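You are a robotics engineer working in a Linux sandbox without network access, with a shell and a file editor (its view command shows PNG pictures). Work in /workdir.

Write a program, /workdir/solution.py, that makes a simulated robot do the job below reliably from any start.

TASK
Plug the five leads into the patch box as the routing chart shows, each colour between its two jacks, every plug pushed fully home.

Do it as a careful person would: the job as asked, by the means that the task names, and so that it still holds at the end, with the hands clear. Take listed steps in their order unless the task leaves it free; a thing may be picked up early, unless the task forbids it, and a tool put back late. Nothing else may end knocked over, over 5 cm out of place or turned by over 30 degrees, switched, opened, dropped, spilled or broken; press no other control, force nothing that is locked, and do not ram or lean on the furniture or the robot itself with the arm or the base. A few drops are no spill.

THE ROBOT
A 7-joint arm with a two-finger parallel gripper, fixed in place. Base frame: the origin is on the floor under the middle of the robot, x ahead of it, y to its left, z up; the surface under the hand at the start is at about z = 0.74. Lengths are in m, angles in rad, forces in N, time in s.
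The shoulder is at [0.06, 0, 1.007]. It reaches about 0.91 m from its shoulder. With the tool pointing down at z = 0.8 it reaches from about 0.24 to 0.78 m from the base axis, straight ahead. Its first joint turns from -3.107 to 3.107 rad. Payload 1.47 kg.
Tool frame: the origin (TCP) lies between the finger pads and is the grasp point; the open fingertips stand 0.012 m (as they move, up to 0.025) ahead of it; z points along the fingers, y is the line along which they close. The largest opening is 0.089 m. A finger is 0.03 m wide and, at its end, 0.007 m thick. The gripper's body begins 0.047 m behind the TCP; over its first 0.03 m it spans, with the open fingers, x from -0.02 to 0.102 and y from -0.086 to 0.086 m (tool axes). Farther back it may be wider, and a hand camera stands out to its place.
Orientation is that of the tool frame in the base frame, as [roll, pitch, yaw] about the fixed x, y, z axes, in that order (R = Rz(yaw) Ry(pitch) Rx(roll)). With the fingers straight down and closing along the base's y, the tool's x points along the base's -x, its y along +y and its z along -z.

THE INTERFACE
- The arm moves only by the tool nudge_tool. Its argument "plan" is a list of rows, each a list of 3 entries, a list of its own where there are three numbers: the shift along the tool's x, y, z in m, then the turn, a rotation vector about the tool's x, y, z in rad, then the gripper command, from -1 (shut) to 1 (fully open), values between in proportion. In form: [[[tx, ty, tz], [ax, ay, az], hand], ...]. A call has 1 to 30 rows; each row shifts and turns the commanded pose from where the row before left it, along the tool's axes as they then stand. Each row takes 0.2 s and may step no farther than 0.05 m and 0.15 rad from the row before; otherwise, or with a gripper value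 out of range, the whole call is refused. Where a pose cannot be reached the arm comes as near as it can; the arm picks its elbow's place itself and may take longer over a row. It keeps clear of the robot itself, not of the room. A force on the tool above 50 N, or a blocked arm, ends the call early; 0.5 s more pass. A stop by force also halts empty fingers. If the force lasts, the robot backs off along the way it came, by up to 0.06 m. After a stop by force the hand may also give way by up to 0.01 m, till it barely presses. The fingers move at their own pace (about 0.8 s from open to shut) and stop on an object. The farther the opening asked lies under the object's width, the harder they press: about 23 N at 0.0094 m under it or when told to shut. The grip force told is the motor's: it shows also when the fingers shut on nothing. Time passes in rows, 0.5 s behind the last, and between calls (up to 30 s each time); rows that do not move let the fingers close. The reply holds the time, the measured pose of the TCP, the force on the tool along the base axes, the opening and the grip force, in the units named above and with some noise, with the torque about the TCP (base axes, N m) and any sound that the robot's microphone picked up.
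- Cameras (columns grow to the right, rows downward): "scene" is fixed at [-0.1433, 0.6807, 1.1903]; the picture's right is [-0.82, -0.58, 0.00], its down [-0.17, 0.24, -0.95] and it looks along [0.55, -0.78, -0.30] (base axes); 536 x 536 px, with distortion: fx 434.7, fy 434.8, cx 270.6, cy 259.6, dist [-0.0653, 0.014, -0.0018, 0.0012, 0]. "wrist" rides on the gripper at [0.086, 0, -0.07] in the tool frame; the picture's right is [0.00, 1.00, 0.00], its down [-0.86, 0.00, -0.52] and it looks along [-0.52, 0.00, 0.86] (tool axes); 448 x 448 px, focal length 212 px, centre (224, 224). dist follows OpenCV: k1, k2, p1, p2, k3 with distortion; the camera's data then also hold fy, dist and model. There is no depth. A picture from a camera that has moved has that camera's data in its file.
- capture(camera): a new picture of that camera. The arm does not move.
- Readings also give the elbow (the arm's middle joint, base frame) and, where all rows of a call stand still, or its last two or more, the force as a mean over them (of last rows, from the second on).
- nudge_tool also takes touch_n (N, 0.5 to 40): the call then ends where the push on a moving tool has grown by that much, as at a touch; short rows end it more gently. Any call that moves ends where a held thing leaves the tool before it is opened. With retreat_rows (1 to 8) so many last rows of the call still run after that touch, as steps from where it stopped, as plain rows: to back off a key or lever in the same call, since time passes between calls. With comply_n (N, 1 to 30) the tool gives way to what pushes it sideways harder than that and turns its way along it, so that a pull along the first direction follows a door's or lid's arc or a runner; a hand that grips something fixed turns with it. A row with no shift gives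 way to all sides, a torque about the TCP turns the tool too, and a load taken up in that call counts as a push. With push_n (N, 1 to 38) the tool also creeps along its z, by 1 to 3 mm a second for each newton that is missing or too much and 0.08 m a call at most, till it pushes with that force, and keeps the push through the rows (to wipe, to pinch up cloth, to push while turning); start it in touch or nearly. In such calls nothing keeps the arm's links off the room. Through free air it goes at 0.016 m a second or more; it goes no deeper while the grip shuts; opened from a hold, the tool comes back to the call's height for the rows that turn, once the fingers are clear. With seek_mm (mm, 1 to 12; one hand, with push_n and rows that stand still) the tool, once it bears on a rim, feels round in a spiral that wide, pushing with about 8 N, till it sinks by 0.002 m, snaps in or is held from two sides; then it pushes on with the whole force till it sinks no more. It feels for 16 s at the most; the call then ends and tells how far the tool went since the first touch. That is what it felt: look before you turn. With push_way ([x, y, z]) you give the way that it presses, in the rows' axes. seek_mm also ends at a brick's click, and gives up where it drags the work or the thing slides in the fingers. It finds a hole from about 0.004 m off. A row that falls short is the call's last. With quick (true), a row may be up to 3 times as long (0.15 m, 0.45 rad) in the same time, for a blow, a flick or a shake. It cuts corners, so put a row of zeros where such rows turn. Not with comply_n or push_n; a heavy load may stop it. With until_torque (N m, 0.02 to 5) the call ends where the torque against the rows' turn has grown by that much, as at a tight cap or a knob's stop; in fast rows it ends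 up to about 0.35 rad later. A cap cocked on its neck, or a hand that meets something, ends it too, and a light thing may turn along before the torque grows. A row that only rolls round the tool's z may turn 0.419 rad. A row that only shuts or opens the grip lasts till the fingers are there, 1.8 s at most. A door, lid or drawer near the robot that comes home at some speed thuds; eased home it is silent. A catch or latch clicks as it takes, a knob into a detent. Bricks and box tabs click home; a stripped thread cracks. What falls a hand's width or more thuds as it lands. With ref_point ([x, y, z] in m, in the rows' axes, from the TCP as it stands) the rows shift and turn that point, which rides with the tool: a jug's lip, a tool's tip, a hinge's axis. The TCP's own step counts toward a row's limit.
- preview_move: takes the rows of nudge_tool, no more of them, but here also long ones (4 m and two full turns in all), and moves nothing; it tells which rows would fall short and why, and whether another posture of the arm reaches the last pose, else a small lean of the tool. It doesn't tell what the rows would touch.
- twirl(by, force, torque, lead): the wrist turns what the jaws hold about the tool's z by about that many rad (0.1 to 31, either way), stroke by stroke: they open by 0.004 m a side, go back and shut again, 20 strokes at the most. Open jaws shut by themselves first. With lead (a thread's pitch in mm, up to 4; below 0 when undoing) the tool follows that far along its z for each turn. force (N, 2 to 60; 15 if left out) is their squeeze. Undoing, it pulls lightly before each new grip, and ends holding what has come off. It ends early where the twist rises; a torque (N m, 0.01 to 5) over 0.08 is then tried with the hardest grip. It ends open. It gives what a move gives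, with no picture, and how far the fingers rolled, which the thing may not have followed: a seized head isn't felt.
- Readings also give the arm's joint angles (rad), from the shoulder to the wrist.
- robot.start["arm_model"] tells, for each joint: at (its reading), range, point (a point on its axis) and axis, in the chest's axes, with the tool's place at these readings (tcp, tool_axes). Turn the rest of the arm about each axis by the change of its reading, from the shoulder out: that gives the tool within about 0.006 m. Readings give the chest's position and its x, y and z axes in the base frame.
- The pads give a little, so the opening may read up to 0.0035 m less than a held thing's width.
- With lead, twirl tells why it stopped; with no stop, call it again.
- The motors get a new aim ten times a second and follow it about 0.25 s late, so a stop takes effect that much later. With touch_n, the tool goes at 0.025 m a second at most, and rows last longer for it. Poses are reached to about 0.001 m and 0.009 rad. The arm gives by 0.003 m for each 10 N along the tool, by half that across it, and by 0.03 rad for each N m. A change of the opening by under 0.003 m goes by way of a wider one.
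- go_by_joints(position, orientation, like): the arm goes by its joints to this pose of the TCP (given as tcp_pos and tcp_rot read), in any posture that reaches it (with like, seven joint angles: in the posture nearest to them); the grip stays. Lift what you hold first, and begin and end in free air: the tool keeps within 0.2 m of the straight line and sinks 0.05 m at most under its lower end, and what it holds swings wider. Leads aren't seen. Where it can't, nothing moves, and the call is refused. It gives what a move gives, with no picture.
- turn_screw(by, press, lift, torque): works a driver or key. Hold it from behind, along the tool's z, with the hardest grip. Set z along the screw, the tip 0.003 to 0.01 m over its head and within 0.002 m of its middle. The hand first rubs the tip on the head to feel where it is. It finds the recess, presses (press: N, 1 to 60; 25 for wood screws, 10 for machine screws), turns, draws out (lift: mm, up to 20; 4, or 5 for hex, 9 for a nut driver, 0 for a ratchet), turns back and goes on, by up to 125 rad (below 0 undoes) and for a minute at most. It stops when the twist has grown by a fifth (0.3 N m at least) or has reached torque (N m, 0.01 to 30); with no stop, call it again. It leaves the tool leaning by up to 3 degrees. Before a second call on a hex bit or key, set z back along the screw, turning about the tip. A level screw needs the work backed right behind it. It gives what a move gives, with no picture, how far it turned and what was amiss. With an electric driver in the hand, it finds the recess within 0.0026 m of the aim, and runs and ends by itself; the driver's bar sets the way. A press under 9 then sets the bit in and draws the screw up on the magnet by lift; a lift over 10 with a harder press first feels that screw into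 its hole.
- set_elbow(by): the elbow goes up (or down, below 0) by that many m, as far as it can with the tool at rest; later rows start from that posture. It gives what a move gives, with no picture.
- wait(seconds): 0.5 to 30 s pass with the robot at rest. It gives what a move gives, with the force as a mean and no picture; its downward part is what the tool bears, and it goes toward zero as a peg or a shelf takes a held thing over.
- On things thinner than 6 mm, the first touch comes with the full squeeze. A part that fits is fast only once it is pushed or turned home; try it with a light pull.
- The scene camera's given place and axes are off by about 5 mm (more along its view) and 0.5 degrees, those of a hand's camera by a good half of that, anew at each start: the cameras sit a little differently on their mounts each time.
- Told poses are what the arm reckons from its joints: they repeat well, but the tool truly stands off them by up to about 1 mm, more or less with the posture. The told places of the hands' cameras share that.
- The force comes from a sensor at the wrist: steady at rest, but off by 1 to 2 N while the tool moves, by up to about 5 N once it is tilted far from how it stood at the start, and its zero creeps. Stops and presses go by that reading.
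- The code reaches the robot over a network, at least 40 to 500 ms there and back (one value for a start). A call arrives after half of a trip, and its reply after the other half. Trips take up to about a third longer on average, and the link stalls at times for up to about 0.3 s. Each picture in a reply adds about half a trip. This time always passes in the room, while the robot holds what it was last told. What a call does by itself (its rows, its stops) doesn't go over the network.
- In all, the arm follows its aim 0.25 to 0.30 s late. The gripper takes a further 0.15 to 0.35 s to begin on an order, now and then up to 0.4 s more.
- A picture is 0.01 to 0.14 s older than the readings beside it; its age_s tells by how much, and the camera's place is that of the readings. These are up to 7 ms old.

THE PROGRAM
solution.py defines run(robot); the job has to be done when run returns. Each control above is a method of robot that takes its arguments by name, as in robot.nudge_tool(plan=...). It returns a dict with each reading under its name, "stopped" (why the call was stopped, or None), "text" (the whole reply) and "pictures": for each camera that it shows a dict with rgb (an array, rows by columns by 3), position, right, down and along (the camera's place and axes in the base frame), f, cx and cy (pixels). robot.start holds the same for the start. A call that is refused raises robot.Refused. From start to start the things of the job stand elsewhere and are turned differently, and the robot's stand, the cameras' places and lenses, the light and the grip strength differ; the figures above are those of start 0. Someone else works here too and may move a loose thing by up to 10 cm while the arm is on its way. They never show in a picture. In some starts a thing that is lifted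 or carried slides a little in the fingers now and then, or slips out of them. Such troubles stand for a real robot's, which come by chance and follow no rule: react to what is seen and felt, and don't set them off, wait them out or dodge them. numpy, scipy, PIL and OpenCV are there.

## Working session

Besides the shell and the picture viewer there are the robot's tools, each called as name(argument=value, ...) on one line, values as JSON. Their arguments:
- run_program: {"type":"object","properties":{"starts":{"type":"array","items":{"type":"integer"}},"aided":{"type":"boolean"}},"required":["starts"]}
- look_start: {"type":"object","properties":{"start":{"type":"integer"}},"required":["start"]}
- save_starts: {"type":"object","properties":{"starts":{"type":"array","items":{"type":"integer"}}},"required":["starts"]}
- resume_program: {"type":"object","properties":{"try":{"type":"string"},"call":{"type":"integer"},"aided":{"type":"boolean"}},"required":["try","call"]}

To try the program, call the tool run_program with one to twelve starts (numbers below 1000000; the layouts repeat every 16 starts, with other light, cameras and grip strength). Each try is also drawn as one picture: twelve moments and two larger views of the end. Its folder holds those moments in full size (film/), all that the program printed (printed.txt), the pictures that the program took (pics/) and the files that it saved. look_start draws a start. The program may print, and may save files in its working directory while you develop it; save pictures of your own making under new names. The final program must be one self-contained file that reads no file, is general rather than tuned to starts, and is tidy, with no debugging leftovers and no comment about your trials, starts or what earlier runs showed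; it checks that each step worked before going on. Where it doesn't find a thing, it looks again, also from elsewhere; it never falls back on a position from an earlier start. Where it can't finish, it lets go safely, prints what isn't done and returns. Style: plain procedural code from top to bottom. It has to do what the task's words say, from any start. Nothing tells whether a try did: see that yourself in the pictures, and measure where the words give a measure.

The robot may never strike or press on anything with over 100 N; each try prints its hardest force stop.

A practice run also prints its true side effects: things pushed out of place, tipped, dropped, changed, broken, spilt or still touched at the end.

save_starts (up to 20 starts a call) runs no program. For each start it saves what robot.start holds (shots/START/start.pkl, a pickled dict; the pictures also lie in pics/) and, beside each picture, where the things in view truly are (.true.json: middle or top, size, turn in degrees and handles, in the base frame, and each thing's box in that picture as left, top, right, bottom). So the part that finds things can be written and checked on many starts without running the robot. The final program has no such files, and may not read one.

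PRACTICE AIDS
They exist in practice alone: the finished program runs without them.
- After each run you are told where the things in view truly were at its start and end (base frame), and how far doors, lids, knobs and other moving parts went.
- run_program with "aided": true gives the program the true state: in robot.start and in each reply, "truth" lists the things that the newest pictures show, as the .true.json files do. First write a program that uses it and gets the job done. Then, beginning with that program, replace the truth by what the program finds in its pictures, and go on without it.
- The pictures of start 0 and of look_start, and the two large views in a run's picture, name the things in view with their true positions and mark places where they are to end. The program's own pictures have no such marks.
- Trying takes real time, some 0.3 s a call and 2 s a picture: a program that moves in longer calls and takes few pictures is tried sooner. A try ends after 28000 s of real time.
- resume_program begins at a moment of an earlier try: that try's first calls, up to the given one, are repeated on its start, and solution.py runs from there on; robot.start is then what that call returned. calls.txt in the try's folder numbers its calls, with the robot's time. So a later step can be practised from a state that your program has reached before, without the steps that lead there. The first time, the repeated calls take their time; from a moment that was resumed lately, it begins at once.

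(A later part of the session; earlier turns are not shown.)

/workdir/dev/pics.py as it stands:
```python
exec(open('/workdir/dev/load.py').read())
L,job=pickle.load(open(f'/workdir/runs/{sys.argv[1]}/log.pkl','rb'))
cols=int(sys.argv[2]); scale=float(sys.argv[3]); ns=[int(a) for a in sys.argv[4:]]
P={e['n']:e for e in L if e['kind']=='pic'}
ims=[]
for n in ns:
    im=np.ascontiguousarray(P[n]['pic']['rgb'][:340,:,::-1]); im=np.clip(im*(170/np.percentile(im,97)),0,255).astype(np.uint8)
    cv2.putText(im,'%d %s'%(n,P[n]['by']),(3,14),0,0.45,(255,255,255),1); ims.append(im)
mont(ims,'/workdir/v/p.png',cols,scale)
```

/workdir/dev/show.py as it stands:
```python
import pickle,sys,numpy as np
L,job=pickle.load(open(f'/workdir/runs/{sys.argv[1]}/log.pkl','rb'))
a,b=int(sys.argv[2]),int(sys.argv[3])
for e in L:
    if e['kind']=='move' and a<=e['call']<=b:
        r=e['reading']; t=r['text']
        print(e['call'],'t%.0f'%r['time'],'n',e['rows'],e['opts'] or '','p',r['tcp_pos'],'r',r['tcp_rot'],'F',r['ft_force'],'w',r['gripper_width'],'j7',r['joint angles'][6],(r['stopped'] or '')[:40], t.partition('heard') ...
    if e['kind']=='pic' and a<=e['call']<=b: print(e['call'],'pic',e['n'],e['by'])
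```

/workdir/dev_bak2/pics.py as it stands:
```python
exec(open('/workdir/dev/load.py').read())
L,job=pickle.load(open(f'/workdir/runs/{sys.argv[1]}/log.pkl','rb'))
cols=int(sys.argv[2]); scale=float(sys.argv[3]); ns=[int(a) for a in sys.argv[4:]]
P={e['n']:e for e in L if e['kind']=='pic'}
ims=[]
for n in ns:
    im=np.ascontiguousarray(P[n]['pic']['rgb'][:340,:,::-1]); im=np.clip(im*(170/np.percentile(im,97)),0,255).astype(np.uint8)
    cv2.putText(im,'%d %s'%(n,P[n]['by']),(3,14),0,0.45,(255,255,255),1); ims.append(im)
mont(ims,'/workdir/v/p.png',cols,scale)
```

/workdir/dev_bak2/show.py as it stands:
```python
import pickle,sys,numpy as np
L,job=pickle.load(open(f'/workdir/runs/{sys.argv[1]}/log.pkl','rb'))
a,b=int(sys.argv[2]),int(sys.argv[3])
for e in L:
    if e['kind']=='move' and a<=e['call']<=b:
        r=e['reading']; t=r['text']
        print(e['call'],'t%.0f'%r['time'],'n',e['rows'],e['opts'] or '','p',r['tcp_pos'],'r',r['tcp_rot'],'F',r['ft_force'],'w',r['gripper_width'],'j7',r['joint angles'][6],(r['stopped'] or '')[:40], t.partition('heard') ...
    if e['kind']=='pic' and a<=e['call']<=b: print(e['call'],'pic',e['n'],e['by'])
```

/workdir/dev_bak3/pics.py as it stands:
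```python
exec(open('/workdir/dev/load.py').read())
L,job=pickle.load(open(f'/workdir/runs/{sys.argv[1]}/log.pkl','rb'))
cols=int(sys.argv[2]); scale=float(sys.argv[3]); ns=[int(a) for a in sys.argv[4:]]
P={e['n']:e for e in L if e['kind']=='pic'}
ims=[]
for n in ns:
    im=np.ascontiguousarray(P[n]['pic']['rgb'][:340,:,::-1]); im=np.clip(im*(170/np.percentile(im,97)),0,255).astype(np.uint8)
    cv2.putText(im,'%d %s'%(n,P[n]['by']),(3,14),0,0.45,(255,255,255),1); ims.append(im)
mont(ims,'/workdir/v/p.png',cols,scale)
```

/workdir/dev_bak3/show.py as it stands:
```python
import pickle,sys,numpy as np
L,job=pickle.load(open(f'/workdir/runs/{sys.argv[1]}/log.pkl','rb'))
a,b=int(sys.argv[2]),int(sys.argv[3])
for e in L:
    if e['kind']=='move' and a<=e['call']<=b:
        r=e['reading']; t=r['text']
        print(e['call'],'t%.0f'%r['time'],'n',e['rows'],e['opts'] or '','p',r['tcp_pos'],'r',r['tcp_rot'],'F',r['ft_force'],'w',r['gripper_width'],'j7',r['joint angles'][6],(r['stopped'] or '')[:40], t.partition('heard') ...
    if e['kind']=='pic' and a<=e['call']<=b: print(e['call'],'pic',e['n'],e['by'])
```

```bash
cd /workdir && python3 dev/brief.py 030_start366 | cut -c1-260 | head -120
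```

```text
== 030_start366 end 2954s c1311 p299 seeks 12 Not done: the orange plug is not home in upper jack 2; the green plug is not home in upper jack 3; the blue plug is not home in lower jack 3; the blue
 table 0.7401
43s c29 p9 orange,(0,0) take0.94 spot[-0.09,-0.16] r0.076 box9+0 h-0/1 push1 11.1 p2(2.3 s0 9N) p2(-0.9 s1 12N) p2(-1.3 s1 17N) seat-0.5
135s c64 p16 red,(0,1) take0.96 spot[-0.06,0.29] r0.070 box9+1 h-1/-0 push1 13.2 p2(3.7 s0 11N) p2(0.4 s1 13N) p2(0.3 s1 16N) seat-0.5
239s c102 p23 orange,(1,1) take0.94 box9+2 h-0/0 push1 28.4 seek 2.8 p2(2.2 s0 10N) p2(-0.3 s1 13N) p2(-0.5 s1 16N) seat0.0
305s c133 p30 blue,(0,2) take0.89 spot[-0.06,-0.25] r0.071 box8+2 h-1/1 push1 17.0 seek -0.5 p2(-0.7 s1 9N) p2(-1.7 s1 14N) p2(-1.9 s1 16N) seat-1.0
415s c173 p37 red,(1,3) take0.97 box8+4 h-2/0 push1 17.4 seek 4.1 p2(0.8 s0 10N) p2(-1.0 s1 15N) p2(-1.3 s1 18N) seat-1.0
480s c203 p44 blue,(1,0) take0.92 box4+5 h-1/1 push1 17.0 seek 9.0 p2(3.2 s0 18N) p2(2.1 s0 21N)
      c232 p50 NOSNAP jack=(1, 0) spot[-0.06,0.25] r0.072 TW
      c233 p50 PUTDOWN pose=[0.35, 0.405, 0.7466, 1.6227, 0.0]
      c234 p50 STOP pos=(0.4419, 0.3031, 0.8568) why=stopped in row 1: the held thing left the tool; the commanded pose is now the measured one
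      c234 p50 SNAG pos=[0.4419, 0.3031, 0.8568] why=stopped in row 1: the held thing left the tool; the commande
      c234 p50 PUTDOWN pose=[0.4355, 0.3073, 0.8401, 0.0855, 0.0]
      c237 p50 FAILED step=blue
570s c237 p50 blue,(1,0)
      c242 p51 BEARINGS moved=True
      c261 p59 CLEAR shares=((red, 0.0000), (orange, 0.0000)) EFFORT1 EFFORT2
      c281 p66 FAILED step=blue
652s c281 p66 blue,(1,0)
      c286 p67 UNPLUG jack=(0, 2) LOW6.7 GRIP a6.7 w22.3 seat-0.5
      c296 p68 CABLE colour=blue LOW3.0 GRIP a3.0 w3.1 spot[-0.03,0.27] r0.073
      c325 p76 PUTDOWN pose=[0.35, 0.405, 0.7466, 1.5475, 0.0]
      c326 p76 SNAG pos=[0.3505, 0.1769, 0.7712] why=stopped in row 1: the force on the tool changed by as much a
      c327 p76 SNAG pos=[0.3505, 0.1769, 0.7733] why=stopped in row 1: the force on the tool changed by as much a
      c328 p76 SNAG pos=[0.3505, 0.1769, 0.7742] why=stopped in row 1: the force on the tool changed by as much a
      c328 p76 PUTDOWN pose=[0.352, 0.178, 0.7456, 0.3491, 0.0]
      c329 p76 SNAG pos=[0.3505, 0.1769, 0.7751] why=stopped in row 1: the force on the tool changed by as much a
      c330 p76 SNAG pos=[0.3505, 0.1769, 0.7757] why=stopped in row 1: the force on the tool changed by as much a
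      c331 p76 SNAG pos=[0.3505, 0.1769, 0.7762] why=stopped in row 1: the force on the tool changed by as much a
      c337 p76 FAILED step=blue
746s c337 p76 blue,(1,0) EFFORT1 EFFORT2
      c367 p85 FAILED step=blue
824s c367 p85 blue,(1,0)
      c371 p86 UNPLUG jack=(0, 2)
      c376 p86 sound what=: pop spot[-0.03,0.27] r0.074
      c379 p87 SNAG pos=[0.4533, 0.1865, 1.2582] why=stopped in row 14: the force on the tool changed by as much
      c380 p87 SNAG pos=[0.4579, 0.183, 1.284] why=stopped in row 2: the force on the tool changed by as much a
      c381 p87 SNAG pos=[0.4634, 0.1848, 1.291] why=stopped in row 2: the force on the tool changed by as much a spot[-0.09,-0.16] r0.080
      c381 p87 PUTDOWN pose=[0.36, -0.025, 0.7466, -1.4979, 0.0]
      c391 p87 FAILED step=blue
912s c391 p87 green,(0,4) take0.96 spot[-0.08,-0.28] r0.063 box6+2 h-0/0 push1 10.8 p2(1.8 s0 9N) p2(-1.4 s1 12N) p2(-1.6 s1 16N) seat-1.5
1010s c428 p94 blue,(0,2) take0.89 spot[-0.03,0.27] r0.074
      c442 p98 SNAG pos=[0.4304, -0.0166, 1.1535] why=stopped in row 11: the force on the tool changed by as much
      c443 p98 SNAG pos=[0.433, -0.0136, 1.1613] why=stopped in row 2: the force on the tool changed by as much a
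      c444 p98 SNAG pos=[0.4361, -0.0102, 1.1682] why=stopped in row 2: the force on the tool changed by as much a spot[-0.03,0.27] r0.074
      c444 p98 PUTDOWN pose=[0.35, 0.405, 0.7466, 1.5475, 0.0]
      c452 p98 FAILED step=blue
1091s c452 p98 yellow,(0,5)
      c453 p98 SHORT pos=(0.3508, 0.4038, 1.1749) why=: row 9 (row 9: joint 1 at its end (1 is at the shoulder); short by 0.011 m and 0.035 rad) joints allow a turn about 
      c454 p98 SHORT pos=(0.3508, 0.4038, 1.1766) why=: row 1 (row 1: joint 1 at its end (1 is at the shoulder); short by 0.005 m and 0.017 rad) joints allow a turn about 
      c455 p98 SHORT pos=(0.3514, 0.4032, 1.1788) why=: row 1 (row 1: joint 1 at its end (1 is at the shoulder); short by 0.004 m and 0.017 rad) joints allow a turn about  take0.94 spot[-0.06,-0.3] r0.075 box4+2 h0/2 push1 15.2 p2(8.2 s0 20N)
      c482 p104 NOSNAP jack=(0, 5) spot[-0.04,-0.39] r0.050
      c483 p104 PUTDOWN pose=[0.445, -0.24, 0.7466, -1.3072, 0.0]
      c492 p104 FAILED step=yellow
1212s c492 p104 yellow,(0,5)
      c498 p106 CLEAR shares=((red, 0.0004), (orange, 0.0000)) take0.92 LOW9.8
  !!  1243s c508 p108 WEDGE LOW11.8 GRIP a11.8 w21.7
      c516 p108 FAILED step=yellow
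1252s c516 p108 yellow,(0,5) take0.93 LOW11.6
  !!  1280s c530 p111 WEDGE LOW11.9 GRIP a11.9 w21.7
      c538 p111 FAILED step=yellow
1289s c538 p111 yellow,(0,5)
      c543 p112 CABLE colour=yellow GRIP a0.0 w3.7 spot[0.07,-0.29] r0.094 spot[0.04,-0.36] r0.032
      c559 p114 PUTDOWN pose=[0.52, -0.2, 0.7466, -1.0114, 0.0]
      c567 p114 FAILED step=yellow
1375s c567 p114 yellow,(0,5) take0.93 spot[0.08,-0.27] r0.075 box4+3 h1/1 push1 11.8 p2(5.4 s0 15N) p2(3.7 s0 15N) p2(2.5 s0 15N) p2(0.7 s0 14N) p2(-1.0 s1 15N) p2(-2.3 s1 16N) p2(-2.3 s1 19N) seat-0.5
1484s c608 p121 yellow,(1,6) take0.87 box5+3 h1/-3 push1 14.2 p2(2.7 s0 11N) p2(-0.9 s0 10N) p2(-3.4 s1 17N) seat-1.0
1546s c639 p128 blue,(0,2) take0.88 spot[-0.1,-0.18] r0.078
      c655 p132 SNAG pos=[0.4267, 0.3873, 1.2503] why=stopped in row 7: the force on the tool changed by as much a
      c656 p132 SNAG pos=[0.4322, 0.3854, 1.2696] why=stopped in row 4: the force on the tool changed by as much a
      c657 p132 SNAG pos=[0.4364, 0.384, 1.2891] why=stopped in row 4: the force on the tool changed by as much a spot[-0.1,-0.18] r0.078
      c657 p132 PUTDOWN pose=[0.355, -0.05, 0.7466, -1.5271, 0.0]
      c658 p132 SNAG pos=[0.4418, 0.364, 1.2792] why=stopped in row 2: the force on the tool changed by as much a
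      c666 p132 FAILED step=blue
1633s c666 p132 blue,(0,2) take0.90 spot[0.02,-0.26] r0.070
      c682 p136 SNAG pos=[0.4271, -0.0364, 1.1439] why=stopped in row 10: the force on the tool changed by as much
      c683 p136 SNAG pos=[0.4316, -0.0326, 1.1545] why=stopped in row 2: the force on the tool changed by as much a
      c684 p136 SNAG pos=[0.4359, -0.0278, 1.1697] why=stopped in row 2: the force on the tool changed by as much a spot[-0.03,0.27] r0.074
      c684 p136 PUTDOWN pose=[0.35, 0.405, 0.7466, 1.5475, 0.0]
      c698 p136 FAILED step=blue
1720s c698 p136 green,(1,2)
      c699 p136 SHORT pos=(0.3489, 0.4043, 1.1726) why=: row 9 (row 9: joint 1 at its end (1 is at the shoulder); short by 0.014 m and 0.052 rad) joints allow a turn about 
      c700 p136 SHORT pos=(0.3486, 0.4024, 1.1789) why=: row 2 (row 2: joint 1 at its end (1 is at the shoulder); short by 0.009 m and 0.035 rad) joints allow a turn about 
      c701 p136 SHORT pos=(0.3491, 0.4016, 1.1811) why=: row 1 (row 1: joint 1 at its end (1 is at the shoulder); short by 0.003 m and 0.017 rad) joints allow a turn about  take0.95 LOW2.3 GRIP a2.3 w12.7 box4+5 HAND3/-5 push1 15.3 p2(2.5 s0 10N) p2(-1.8 s1 9N
1780s c732 p143 blue,(0,2) take0.92 spot[-0.1,-0.19] r0.079
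      c747 p147 SNAG pos=[0.435, 0.3829, 1.263] why=stopped in row 7: the force on the tool changed by as much a
      c748 p147 SNAG pos=[0.4399, 0.3801, 1.275] why=stopped in row 3: the force on the tool changed by as much a
      c749 p147 SNAG pos=[0.4424, 0.3784, 1.2871] why=stopped in row 3: the force on the tool changed by as much a spot[-0.1,-0.19] r0.079
      c749 p147 PUTDOWN pose=[0.36, -0.055, 0.7466, -1.507, 0.0]
      c761 p147 FAILED step=blue
1872s c761 p147 blue,(0,2) take0.89 spot[0.02,-0.26] r0.070
      c777 p151 SNAG pos=[0.4241, -0.0462, 1.1246] why=stopped in row 10: the force on the tool changed by as much
      c778 p151 SNAG pos=[0.4287, -0.0408, 1.1391] why=stopped in row 2: the force on the tool changed by as much a
      c779 p151 SNAG pos=[0.4325, -0.0359, 1.1481] why=stopped in row 2: the force on the tool changed by as much a spot[0.02,-0.26] r0.070
      c779 p151 PUTDOWN pose=[0.485, -0.11, 0.7466, -1.1242, 0.0]
      c787 p151 FAILED step=blue
1943s c787 p151 blue,(0,2) EFFORT1 EFFORT1 take0.74 spot[-0.1,-0.19] r0.078
      c818 p161 SNAG pos=[0.4807, -0.0972, 1.054] why=stopped in row 7: the force on the tool changed by as much a
      c819 p161 SNAG pos=[0.48, -0.0909, 1.074] why=stopped in row 2: the force on the tool changed by as much a
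      c820 p161 SNAG pos=[0.4796, -0.0869, 1.0869] why=stopped in row 2: the force on the tool changed by as much a spot[-0.1,-0.19] r0.078
      c820 p161 PUTDOWN pose=[0.36, -0.06, 0.7466, -1.5083, 0.0]
      c828 p161 FAILED step=blue
2044s c828 p161 blue,(0,2) take0.92 spot[0.02,-0.26] r0.070
      c844 p165 SNAG pos=[0.4119, -0.0533, 1.1236] why=stopped in row 10: the force on the tool changed by as much
      c845 p165 SNAG pos=[0.4181, -0.0479, 1.1378] why=stopped in row 2: the force on the tool changed by as much a
      c846 p165 SNAG pos=[0.4222, -0.0423, 1.1453] why=stopped in row 2: the force on the tool changed by as much a spot[0.02,-0.26] r0.070
      c846 p165 PUTDOWN pose=[0.485, -0.11, 0.7466, -1.1242, 0.0]
      c854 p165 FAILED step=blue
2115s c854 p165 blue,(0,2) take0.86 spot[-0.1,-0.19] r0.078
      c870 p169 SNAG pos=[0.4796, -0.1001, 1.0531] why=stopped in row 7: the force on the tool changed by as much a
      c871 p169 SNAG pos=[0.479, -0.0948, 1.0718] why=stopped in row 2: the force on the tool changed by as much a
      c872 p169 SNAG pos=[0.4773, -0.089, 1.0887] why=stopped in row 2: the force on the tool changed by as much a spot[-0.1,-0.19] r0.078
      c872 p169 PUTDOWN pose=[0.36, -0.06, 0.7466, -1.5083, 0.0]
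      c880 p169 FAILED step=blue
2182s c880 p169 blue,(0,2) take0.88 spot[0.02,-0.26] r0.070
      c896 p173 SNAG pos=[0.4224, -0.0457, 1.1373] why=stopped in row 10: the force on the tool changed by as much
      c897 p173 SNAG pos=[0.4279, -0.0413, 1.15] why=stopped in row 2: the force on the tool changed by as much a
      c898 p173 SNAG pos=[0.4316, -0.0357, 1.1578] why=stopped in row 2: the force on the tool changed by as much a spot[-0.03,0.27] r0.071
      c898 p173 PUTDOWN pose=[0.35, 0.405, 0.7466, 1.5475, 0.0]
      c906 p173 FAILED step=blue
```

```bash
cd /workdir && python3 dev/brief.py 028 q | cut -c1-260; python3 dev/brief.py 029 q | cut -c1-260; for s in 360 361 362 363 364 365 367; do python3 dev/brief.py 030_start$s q | cut -c1-260; done
```

```text
== 028_start342 end 1017s c411 p90 seeks 1 All five leads are plugged in.
== 028_start347 end 982s c426 p90 seeks 5 All five leads are plugged in.
670s c281 p58 green,(0,4) take0.95 LOW9.8
  !!   709s c299 p61 WEDGE spot[-0.07,0.27] r0.095 box4+6 h-2/-2 push1 26.1 seek 10.9 p2(3.6 s0 11N) p2(0.4 s0 12N) p2(-2.9 s1 13N) p2(-3.2 s1 18N) seat-1.5
== 028_start349 end 924s c397 p90 seeks 2 All five leads are plugged in.
== 028_start350 end 1033s c416 p95 seeks 3 All five leads are plugged in.
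701s c279 p58 green,(0,4) take0.96 spot[0.07,-0.33] r0.068 box4+6 HAND1/4 push1 10.8 p2(0.1 s0 9N) p2(-1.8 s1 14N) p2(-1.8 s1 17N) seat-1.5
817s c316 p65 yellow,(1,6) take0.24
      c324 p68 FAILED step=yellow
839s c324 p68 yellow,(1,6) EFFORT1 take0.92 box3+3 h0/0 push1 11.9 p2(0.7 s1 9N) p2(-0.1 s1 18N) seat-0.5
== 029_start352 end 1034s c398 p90 seeks 3 All five leads are plugged in.
== 029_start353 end 1002s c412 p90 seeks 6 All five leads are plugged in.
148s c63 p16 red,(0,1) take0.95 spot[-0.11,0.29] r0.070
      c82 p20 SHORT pos=(0.4365, 0.4152, 1.3139) why=: row 5 (row 5: joint 1 at its end (1 is at the shoulder); short by 0.021 m and 0.035 rad) joints allow a turn about 
      c83 p20 SHORT pos=(0.4331, 0.4192, 1.3150) why=: row 1 (row 1: joint 1 at its end (1 is at the shoulder); short by 0.004 m and 0.0 rad) joints allow a turn about th
      c84 p20 SHORT pos=(0.4292, 0.4235, 1.3146) why=: row 1 (row 1: joint 1 at its end (1 is at the shoulder); short by 0.003 m and 0.0 rad) joints allow a turn about th box9+1 h-2/0 push1 28.7 seek 9.1 p2(2.1 s0 11N) p2(-1.0 s1 12N) p2(-1.2 s1 17N) seat-2.0
== 029_start354 end 916s c424 p98 seeks 6 All five leads are plugged in.
348s c149 p30 red,(1,3) EFFORT1 take0.96 box8+3 h0/-1 push1 27.8 seek 1.0 p2(0.8 s1 10N) p2(-0.8 s1 15N) p2(-1.0 s1 19N) seat-1.0
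884s c395 p85 inspect,(9,9) seat-0.5 seat-1.0 seat-1.0 seat-0.5 seatNONE seatNONE seat-1.0 seat-1.5 seat-0.5 seat-1.5 seat-1.0 seat-1.5
== 029_start355 end 1143s c445 p97 seeks 2 All five leads are plugged in.
450s c176 p37 red,(1,3) take0.51 box8+4 h1/-3 push1 18.6 seek 3.4 p2(2.6 s0 15N) p2(2.5 s0 18N) p2(2.4 s0 20N) p2(2.4 s0 22N)
      c202 p43 NOSNAP jack=(1, 3) spot[-0.09,0.29] r0.068
      c203 p43 PUTDOWN pose=[0.32, 0.455, 0.7462, 1.5515, 0.0]
      c211 p43 FAILED step=red
560s c211 p43 red,(1,3)
      c217 p45 CLEAR shares=((orange, 0.0000)) take0.88 box8+4 HAND1/-7 push1 15.7 p2(2.3 s0 9N) p2(-0.3 s1 13N) p2(-0.3 s1 18N) seat-1.0
== 029_start356 end 993s c403 p90 seeks 7 All five leads are plugged in.
== 029_start357 end 938s c416 p98 seeks 7 All five leads are plugged in.
353s c146 p30 red,(1,3) EFFORT1 take0.94 box8+3 h-0/-0 push1 28.7 seek 3.4 p2(1.2 s1 10N) p2(-0.3 s1 15N) p2(-0.4 s1 16N) seat-1.5
904s c386 p85 inspect,(9,9) seatNONE seat-1.5 seat-1.5 seat-2.0 seat-1.5 seatNONE seat-1.5 seat-2.0 seat-1.0 seat-1.0 seat-0.5 seat-1.0
== 029_start358 end 944s c423 p98 seeks 4 All five leads are plugged in.
338s c144 p30 red,(1,3) EFFORT1 take0.96 box9+3 h-0/-0 push1 28.0 seek 3.8 p2(1.1 s0 11N) p2(-1.1 s1 13N) p2(-1.5 s1 18N) seat-1.0
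901s c392 p85 inspect,(9,9) seatNONE seatNONE seat0.0 seat-0.5 seat-1.0 seat0.0 seat-1.0 seat-1.5 seat-1.0 seat-1.5 seat-1.0 seat-2.0
== 029_start359 end 935s c407 p90 seeks 9 All five leads are plugged in.
256s c106 p23 orange,(1,1) take0.95
      c119 p27 ASIDE side=1.0000 box7+2 h-2/-0 push1 29.2 seek 10.6 p2(1.2 s1 12N) p2(-0.2 s1 16N) seat-1.0
== 030_start360 end 1060s c430 p95 seeks 0 All five leads are plugged in.
43s c26 p9 orange,(0,0) take0.93 spot[-0.02,0.34] r0.125 box9+0 HAND3/5 push1 14.4 p2(7.7 s0 18N) p2(4.7 s0 15N) p2(3.7 s0 15N) p2(2.7 s0 16N) p2(1.4 s0 16N) p2(-0.2 s0 16N) p2(-1.8 s1 17N) seat-0.5
516s c208 p44 blue,(1,0) take0.71 box3+5 HAND6/-19 spot[-0.01,0.32] r0.120 TW
      c224 p49 PUTDOWN pose=[0.465, 0.28, 0.7465, 0.9395, 0.0]
      c232 p49 FAILED step=blue
870s c338 p70 yellow,(1,6) take0.94
      c352 p74 ASIDE side=-1.0000 box4+4 h2/0 push1 10.2 p2(1.4 s0 9N) p2(-1.4 s1 14N) p2(-1.6 s1 17N) seat-0.5
== 030_start361 end 937s c410 p90 seeks 3 All five leads are plugged in.
552s c239 p51 yellow,(0,5) take0.93 spot[0.16,-0.28] r0.060 box4+5 HAND3/8 push1 15.1 p2(5.4 s0 12N) p2(2.0 s0 12N) p2(-0.1 s1 13N) p2(-1.1 s1 18N) seat-1.0
== 030_start362 end 949s c405 p92 seeks 5 All five leads are plugged in.
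904s c374 p79 inspect,(9,9) seatNONE seatNONE seat-0.5 seat-1.0 seat-0.5 seat-0.5 seat-1.0 seat-1.5 seat-1.0 seat-1.5 seat-0.5 seat-0.5
== 030_start363 end 1082s c455 p97 seeks 3 All five leads are plugged in.
645s c273 p58 green,(0,4) take0.97 LOW12.3
  !!   680s c289 p61 WEDGE spot[-0.07,0.26] r0.095 box4+6 h-0/-0 push1 12.4 p2(6.7 s0 17N) p2(5.6 s0 18N) p2(3.6 s0 15N) p2(1.8 s0 15N) p2(0.4 s0 15N) p2(-1.0 s0 16N) p2(-2.4 s0 17N)
      c319 p64 NOSNAP jack=(0, 4) spot[0.04,-0.27] r0.049
      c320 p64 PUTDOWN pose=[0.465, -0.15, 0.7474, -1.1425, 0.0]
      c328 p64 FAILED step=green
804s c328 p64 green,(0,4)
      c333 p66 CLEAR shares=((red, 0.0003), (orange, 0.0000), (blue, 0.0000)) take0.95 spot[0.11,-0.27] r0.065 box3+6 h-1/-0 push1 26.6 seek 8.6 p2(1.5 s0 10N) p2(-2.0 s1 11N) p2(-2.4 s1 17N) seat-3.5
== 030_start364 end 975s c403 p90 seeks 4 All five leads are plugged in.
42s c26 p9 orange,(0,0) take0.92 spot[-0.04,0.34] r0.070 box9+0 HAND0/4 push1 16.6 seek 8.5 p2(2.1 s0 10N) p2(-1.3 s1 10N) p2(-2.6 s1 17N) seat-1.0
== 030_start365 end 1018s c410 p90 seeks 5 All five leads are plugged in.
== 030_start367 end 931s c391 p90 seeks 1 All five leads are plugged in.
570s c232 p51 yellow,(0,5) take0.91 spot[0.06,-0.32] r0.071 box4+6 HAND1/7 push1 14.8 p2(5.5 s0 12N) p2(2.5 s0 13N) p2(0.6 s0 13N) p2(-1.0 s1 14N) p2(-1.5 s1 17N) seat-0.5
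```

```bash
cd /workdir && python3 dev/show.py 030_start366 218 245 | cut -c1-330; python3 dev/pics.py 030_start366 3 1.2 48 49 50 58 59 60
```

```text
218 t507 n 1  p [0.4276, -0.0784, 0.7678] r [3.14, 0.002, 2.152] F [-0.5, -0.7, 0.4] w 0.0127 j7 -2.604  
219 pic 48 do_step
220 t513 n 5 {'touch_n': 7} p [0.4268, -0.078, 0.8966] r [3.14, 0.002, 2.15] F [-0.8, -0.4, 0.1] w 0.0127 j7 -2.077  
221 t530 n 17 {'touch_n': 7} p [0.4358, 0.3071, 0.8944] r [-3.138, 0.004, -3.06] F [-0.5, -0.9, 0.1] w 0.0127 j7 -2.621  
222 pic 49 plug_in
223 t531 n 4  p [0.4362, 0.3068, 0.8739] r [-3.138, 0.004, -3.06] F [-0.4, -0.8, 0.1] w 0.0127 j7 -2.644  
224 t532 n 3  p [0.4353, 0.3075, 0.875] r [3.14, -0.003, -3.051] F [-0.6, -0.8, 0.1] w 0.0127 j7 -2.66  
225 t534 n 7 {'touch_n': 4} p [0.4355, 0.308, 0.8444] r [3.14, -0.003, -3.051] F [-0.9, -1.1, 0.0] w 0.0127 j7 -2.695  
226 t536 n 4  p [0.4355, 0.3084, 0.8385] r [3.14, -0.003, -3.051] F [-0.6, -0.9, 0.1] w 0.0127 j7 -2.702  
227 pic 50 plug_in
228 t539 n 18 {'touch_n': 6} p [0.4604, 0.3093, 0.8374] r [-3.14, -0.014, -3.056] F [1.7, -1.3, -3.0] w 0.0127 j7 -2.765 stopped in row 15: the force on the tool 
229 t557 n 5 {'push_n': 15, 'seek_mm': 6, 'push_way': [-0.9999999999999999, 1.5544373755708462e-16, 0.0]} p [0.4685, 0.3093, 0.8402] r [-3.108, -0.033, -3.034] F [-7.2, 7.5, -9.9] w 0.0127 j7 -2.758  
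230 t559 n 6 {'touch_n': 30} p [0.4742, 0.3107, 0.8401] r [-3.105, -0.042, -3.035] F [-19.5, 3.4, -5.6] w 0.0127 j7 -2.768  
231 t559 n 1 {'touch_n': 30} p [0.4753, 0.3107, 0.8401] r [-3.105, -0.042, -3.035] F [-21.9, 2.9, -4.1] w 0.0127 j7 -2.77  
232 t560 n 1  p [0.4754, 0.3107, 0.8401] r [-3.105, -0.038, -3.038] F [-7.2, 7.2, -10.3] w 0.0127 j7 -2.765  
233 t565 n 20 {'touch_n': 20} p [0.4471, 0.3004, 0.842] r [-3.1, -0.008, -3.037] F [10.8, 0.2, -11.6] w 0.0136 j7 -2.688  
234 t566 n 2 {'touch_n': 7} p [0.4419, 0.3031, 0.8568] r [-3.107, -0.014, -3.051] F [-0.3, -0.8, 0.0] w 0.0 j7 -2.658 stopped in row 1: the held thing left th 
235 t567 n 1  p [0.4422, 0.3031, 0.857] r [-3.107, -0.014, -3.051] F [-0.6, -0.7, 0.1] w 0.022 j7 -2.658  
236 t568 n 3  p [0.442, 0.303, 0.8769] r [-3.107, -0.014, -3.051] F [-0.7, -0.7, 0.2] w 0.022 j7 -2.637  
237 t570 n 4  p [0.4421, 0.303, 0.9368] r [-3.107, -0.014, -3.051] F [-1.1, -0.6, 0.2] w 0.022 j7 -2.595  
238 t572 n 8  p [0.4428, 0.3041, 1.1905] r [-3.142, -0.003, -3.049] F [-0.8, -0.4, 0.1] w 0.022 j7 -2.616  
239 t573 n 3  p [0.4417, 0.3032, 1.1901] r [-3.135, 0.004, -3.051] F [-0.6, -0.6, 0.3] w 0.022 j7 -2.609  
241 t581 n 5  p [0.4379, 0.1233, 1.1601] r [-3.14, -0.005, -2.522] F [-0.5, -0.5, 0.2] w 0.022 j7 2.801  
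242 pic 51 look_over_box
243 t584 n 8  p [0.3608, -0.0602, 1.2209] r [-3.136, 0.149, -3.03] F [-0.9, -0.6, 0.1] w 0.022 j7 2.866  
244 pic 52 locate_box
245 t587 n 6  p [0.4212, -0.0406, 1.1709] r [-3.142, 0.545, -2.948] F [-0.8, -1.1, 0.4] w 0.022 j7 2.768  
```

View /workdir/v/p.png

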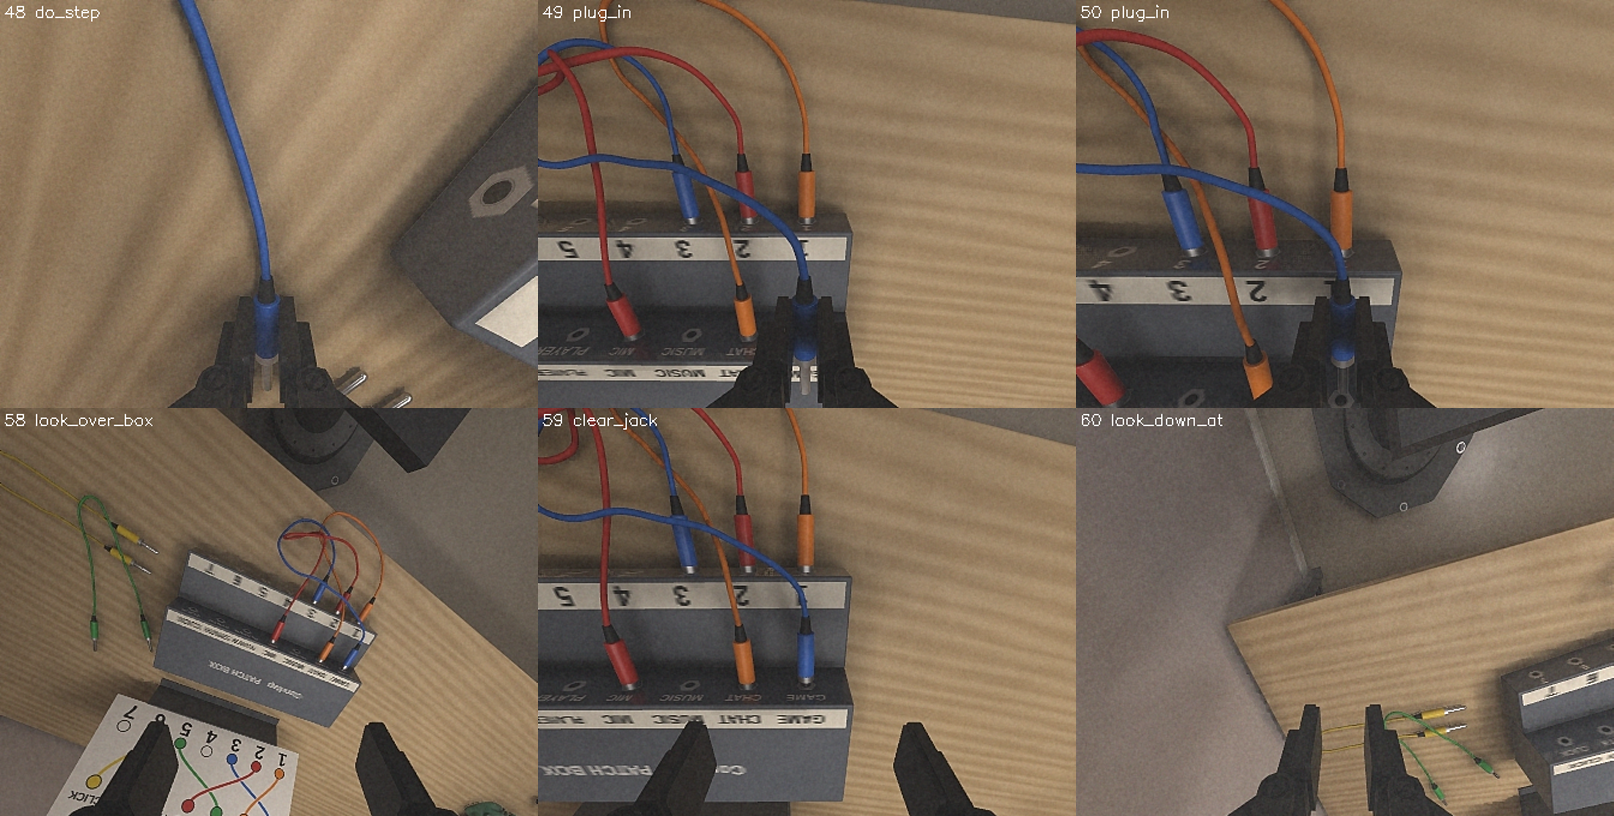

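```bash
cd /workdir && cat dev/tail.py; cat dev/show.py; sed -n '/^def find_hole/,/^def look_at_jack/p' dev/work.py; ls runs | grep -E "^0(2[4-9]|30)" | tr '\n' ' '; df -h /workdir | tail -1
```

```text
import pickle, traceback
LOG, DEV = [], SimpleNamespace(job=None, out=None, calls=0, pics=0)
def _fmt(v):
    if isinstance(v, np.ndarray): return str(np.round(v, 4).tolist())
    if isinstance(v, (float, np.floating)): return '%.4f' % v
    if isinstance(v, (tuple, list)): return '(' + ', '.join(_fmt(x) for x in v) + ')'
    return str(v)
def note(kind, **kw):
    LOG.append(dict(kind=kind, **kw))
    DEV.out.write('%5.0fs c%d p%d %s %s\n' % (DEV.job.reading['time'], DEV.calls, DEV.pics, kind, ' '.join('%s=%s' % (k, _fmt(v)) for k, v in kw.items()))); DEV.out.flush()
_run, _new_job = run, new_job
def new_job(robot):
    DEV.job = _new_job(robot); return DEV.job
def run(robot):
    DEV.out = open('out.txt', 'w')
    class R:
        start = robot.start
        Refused = robot.Refused
        def capture(self, camera):
            r = robot.capture(camera=camera); j = DEV.job; DEV.calls += 1; DEV.pics += 1
            import sys
            LOG.append({'kind': 'pic', 'n': DEV.pics, 'call': DEV.calls, 'by': sys._getframe(2).f_code.co_name, 'pic': r['pictures'][camera], 'truth': r.get('truth'), 'mount': j.mount, 'wood': j.wood, 'box': j.box, 'chart': j.chart, 'filled': set(j.filled), 'table': j.table, 'cmd': (j.pos, j.axes),
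                        'reading': {k: v for k, v in j.reading.items() if k not in ('pictures', 'truth')}}); return r
        def nudge_tool(self, **kw):
            r = robot.nudge_tool(**kw); DEV.calls += 1
            LOG.append({'kind': 'move', 'call': DEV.calls, 'opts': {k: v for k, v in kw.items() if k != 'plan'}, 'rows': len(kw['plan']), 'reading': {k: v for k, v in r.items() if k not in ('pictures', 'truth')}})
            if r['stopped'] and 'as much as was asked' not in r['stopped']: note('STOP', pos=r['tcp_pos'], why=r['stopped'][:150])
            if 'out of reach' in r['text']: note('SHORT', pos=r['tcp_pos'], why=r['text'].partition('as the arm can')[2][:130].replace('\n', ' '))
            if 'heard' in r['text'] and 'snap' not in r['text']: note('sound', what=r['text'].partition('heard')[2][:60].replace('\n', ' '))
            return r
        def __getattr__(self, name):
            DEV.calls += 1; return getattr(robot, name)
    try:
        _run(R())
    except Exception:
        DEV.out.write(traceback.format_exc()); print('CRASH')
    finally:
        DEV.job.robot = None; DEV.job.reading = None
        pickle.dump((LOG, DEV.job), open('log.pkl', 'wb')); DEV.out.close()
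import pickle,sys,numpy as np
L,job=pickle.load(open(f'/workdir/runs/{sys.argv[1]}/log.pkl','rb'))
a,b=int(sys.argv[2]),int(sys.argv[3])
for e in L:
    if e['kind']=='move' and a<=e['call']<=b:
        r=e['reading']; t=r['text']
        print(e['call'],'t%.0f'%r['time'],'n',e['rows'],e['opts'] or '','p',r['tcp_pos'],'r',r['tcp_rot'],'F',r['ft_force'],'w',r['gripper_width'],'j7',r['joint angles'][6],(r['stopped'] or '')[:40], t.partition('heard')[2][:20].strip())
    if e['kind']=='pic' and a<=e['call']<=b: print(e['call'],'pic',e['n'],e['by'])
def find_hole(job, entry):
    """Slides the pin from just in front of a jack well into it, feeling round for its mouth if need be."""
    into = ahead(job.box.heading)
    for width in (6, 10):
        slide(job, entry + (ENTRY_GAP + PIN_LENGTH - 0.008) * into, step=0.002, touch_n=6)
        note('push1', short=ENTRY_GAP + PIN_LENGTH - (job.pos - entry) @ into)
        if holding(job) and (job.pos - entry) @ into < ENTRY_GAP + 0.014:
            send(job, [(job.pos, job.axes)] * 5, push_n=15, seek_mm=width, push_way=(job.axes.T @ into).tolist())
            job.pos, job.axes = measured(job)
            note('seek', short=ENTRY_GAP + PIN_LENGTH - (job.pos - entry) @ into)
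        depth = (job.pos - entry) @ into
        if not holding(job) or depth > ENTRY_GAP + 0.011:
            return holding(job)
        slide(job, job.pos - depth * into, step=0.003)
    return False


def push_home(job, home, free, snaps):
    """Pushes the held plug on till it has snapped in and bears firmly, or jams; tells whether it snapped."""
    into = ahead(job.box.heading)
    advance = max((home - job.pos) @ into + 0.003, 0.004)
    for _ in range(7):
        slide(job, job.pos + advance * into, step=0.002, touch_n=30)
        pressing, wanted = (free - force(job)) @ into, HOME_FORCE if job.snaps > snaps else JAM_FORCE
        note('push2', short=(home - measured(job)[0]) @ into, snaps=job.snaps - snaps, force=pressing)
        if pressing > wanted or not holding(job):
            break
        advance = np.clip((HOME_FORCE + 1.5 - pressing) / PUSH_STIFFNESS, 0.0015, 0.005)
    ease(job)
    return job.snaps > snaps


def insert(job, jack, entry):
    """Pushes the held plug into a jack till it snaps in, and lets go; one that jams is drawn out again."""
    into, free, snaps = ahead(job.box.heading), force(job), job.snaps
    if find_hole(job, entry) and push_home(job, entry + (ENTRY_GAP + PIN_LENGTH) * into, free, snaps):
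        job.filled.add(jack)
        job.snapped.add(jack)
        job.gaps[jack] = 0.0
        let_go(job)
    else:
        note('NOSNAP', jack=jack)
        job.jammed = jack
        draw_out(job, jack, entry)


def plug_in(job, colour, jack):
    """Brings the held plug to a jack, checks the box's place and the plug's seat in the fingers, and inserts it."""
    if not carry(job, above(job, entry_place(job, jack)), job.box.heading):
        return
    view = look(job)
    job.lost = not box_in_place(job, view)
    slid, tilt = plug_in_hand(view, colour, *measured(job), job.grip_above)
    note('inhand', slid=slid, tilt=np.degrees(tilt))
    if job.lost or abs(slid) > MOST_SLIDE or abs(tilt) > MOST_TILT:
        return
    tilt *= abs(tilt) > 0.04
    entry = entry_place(job, jack, slid, tilt)
    if (travel(job, above(job, entry) - 0.02 * UP, job.box.heading, -tilt, 0.02, 1.0)
            and feel(job, entry + 0.006 * UP, 0.005)
            and travel(job, entry, job.box.heading, -tilt, 0.004, 1.0) and holding(job)):
        look(job)  # dev
        insert(job, jack, entry)


def look_at_jack(job, colour, jack):
024_start288 024_start289 024_start290 024_start291 024_start292 024_start293 024_start294 024_start295 025_start296 025_start297 025_start298 025_start299 025_start300 025_start301 025_start302 025_start303 025_start310 026_start321 026_start323 026_start327 026_start328 026_start329 026_start331 026_start333 026_start335 027_start299 028_start342 028_start347 028_start349 028_start350 029_start352 029_start353 029_start354 029_start355 029_start356 029_start357 029_start358 029_start359 030_start360 030_start361 030_start362 030_start363 030_start364 030_start365 030_start366 030_start367 /dev/vda        252G  9.1G   73G  12% /
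```

```bash
cd /workdir && cat > dev/ins.py <<'EOF'
import pickle,sys,glob,numpy as np
from scipy.spatial.transform import Rotation
out=[]
for pat in sys.argv[1:]:
  for run in sorted(glob.glob('/workdir/runs/'+pat+'*')):
    L,job=pickle.load(open(run+'/log.pkl','rb'))
    cur=None; lastmove=None; box=None
    for e in L:
        if e['kind']=='pic' and e['box'] is not None: box=e['box']
        if e['kind']=='step': step=e['step']
        if e['kind']=='inhand':
            cur=dict(run=run.split('/')[-1],step=step,slid=e['slid'],tilt=e['tilt'],moves=[],tags=[],heading=box.heading); out.append(cur)
        elif cur is not None:
            if e['kind']=='move': cur['moves'].append(e)
            elif e['kind'] in('push1','seek','push2','NOSNAP'): cur['tags'].append((len(cur['moves'])-1,e))
            elif e['kind'] in('seated','step','spot'): cur=None
pickle.dump(out,open('/workdir/dev/ins.pkl','wb'))
print(len(out))
EOF
python3 dev/ins.py 024 025 028 029 030 && python3 - <<'EOF'
import pickle,numpy as np
from scipy.spatial.transform import Rotation
I=pickle.load(open('/workdir/dev/ins.pkl','rb'))
shown=0
for c in I:
    if not c['tags']: continue
    h=c['heading']; A=np.array([[np.cos(h),np.sin(h),0],[-np.sin(h),np.cos(h),0],[0,0,1]])
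    k0=c['tags'][0][0]-1; r0=c['moves'][k0]['reading']
    def st(k):
        r=c['moves'][k]['reading']; d=A@(np.array(r['tcp_pos'])-r0['tcp_pos'])*1e3; f=A@(np.array(r['ft_force'])-r0['ft_force'])
        rv=A@(Rotation.from_euler('xyz',r['tcp_rot'])*Rotation.from_euler('xyz',r0['tcp_rot']).inv()).as_rotvec()*1e3
        return '(%4.1f %4.1f %4.1f|%3.0f %3.0f %3.0f|%3.0f %3.0f %3.0f)'%(*d,*f,*rv)
    kinds=[e['kind'] for _,e in c['tags']]
    if 'seek' in kinds or 'NOSNAP' in kinds:
        p2=[k for k,e in c['tags'] if e['kind']=='push2']
        s=[k for k,e in c['tags'] if e['kind']=='seek']
        if not p2: continue
        r=c['moves'][p2[-1]+1]['reading']; f=A@(np.array(r['ft_force'])-r0['ft_force'])
        if np.hypot(f[1],f[2])>5 or 'NOSNAP' in kinds:
            print(c['run'][-8:],c['step'][0][:3],c['step'][1],'t%.0f'%c['tilt'],'P1',st(c['tags'][0][0]),'SK',st(s[-1]) if s else '-','P2',st(p2[-1]),'E',st(p2[-1]+1),len(p2),'NOSNAP' if 'NOSNAP' in kinds else '')
        if s and shown<3: shown+=1; print('   ',c['moves'][s[0]]['reading']['text'][:400].replace('\n',' | '))
print(sum(1 for c in I if c['tags']), sum(1 for c in I if any(e['kind']=='seek' for _,e in c['tags'])))
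EOF
```

```text
377
    time: 410.3 | tcp_pos: [0.3683, 0.1288, 0.7876] | tcp_rot: [-3.14, -0.031, 3.095] | ft_force: [-1.9, -0.2, 0.1] | mean force: [-6.56, -0.09, 2.4] | torque: [-0.01, -0.09, -0.01] | gripper_width: 0.0129 | finger_force: 27.7 | joint angles: [0.876, -0.063, -0.494, 2.707, -0.037, 0.518, -2.679] | elbow: [0.0971, 0.005, 1.3021] | joints allow a turn about the tool's z of: [5.76, -0.349] | the tool went since the first touc
    time: 480.5 | tcp_pos: [0.4502, 0.0774, 0.8398] | tcp_rot: [-3.136, -0.038, 3.082] | ft_force: [-1.5, 0.4, 0.0] | mean force: [-9.36, 0.78, 1.53] | torque: [0.02, -0.16, 0.01] | gripper_width: 0.0129 | finger_force: 27.4 | joint angles: [-1.395, -0.546, 1.555, 2.4, 0.707, 0.932, 2.866] | elbow: [0.0849, 0.158, 1.258] | joints allow a turn about the tool's z of: [0.349, -6.283] | the tool went since the first touch: [0.
    time: 649.9 | tcp_pos: [0.3602, -0.0144, 0.7883] | tcp_rot: [-3.137, -0.031, 3.091] | ft_force: [-1.8, 0.3, -0.3] | mean force: [-6.59, -0.34, 2.73] | torque: [0.04, -0.15, -0.01] | gripper_width: 0.0129 | finger_force: 27.9 | joint angles: [1.211, -0.614, -1.4, 2.751, -0.932, 0.798, -2.464] | elbow: [0.052, -0.17, 1.252] | joints allow a turn about the tool's z of: [6.109, -0.698] | the tool went since the first touch
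start303 red (0, 1) t0 P1 (12.9  0.1 -0.4| -1   1  -0|  2   0   2) SK (41.1  1.4  0.8|  3   1  -4|  6  42   3) P2 (42.9  1.5 -0.6|-17   0   5|  2  61   7) E (43.0  1.4 -0.1|  2   1  -5|  2  63   7) 3 
start355 red (1, 3) t-3 P1 (23.5  1.0  0.0| -3   1   2| -0   0   1) SK (38.7  1.7  0.2| -2   0   1| -5  33   5) P2 (39.7  2.3 -0.4|-22  -3   5|-13  52  16) E (39.7  2.4 -0.5| -4  -0   1|-13  54  16) 4 NOSNAP
start363 gre (0, 4) t-0 P1 (29.2 -0.6 -1.4|  2  -0  -4| -1  12   3) SK - P2 (44.0 -0.6 -2.1|-17  -0   3|  0  17   7) E (44.1 -0.6 -2.1|  2  -1  -4|  0  14   7) 7 NOSNAP
start366 blu (1, 0) t1 P1 (24.9 -1.2 -1.1|  2  -1  -3| -3  11  -5) SK (33.0 -1.9  1.7| -6   9 -10|-36  30  18) P2 (39.9 -1.1  1.6|-21   6  -4|-39  38  17) E (40.0 -1.1  1.6| -6   9 -10|-39  35  14) 2 NOSNAP
start366 yel (0, 5) t2 P1 (27.5 -0.8 -0.5|  3  -0  -4| -2   7  -3) SK - P2 (34.5 -0.7 -2.7|-20  -3   9|  3  28  -1) E (34.4 -0.7 -2.3| -3  -2   7|  3  27  -2) 1 NOSNAP
375 154
```

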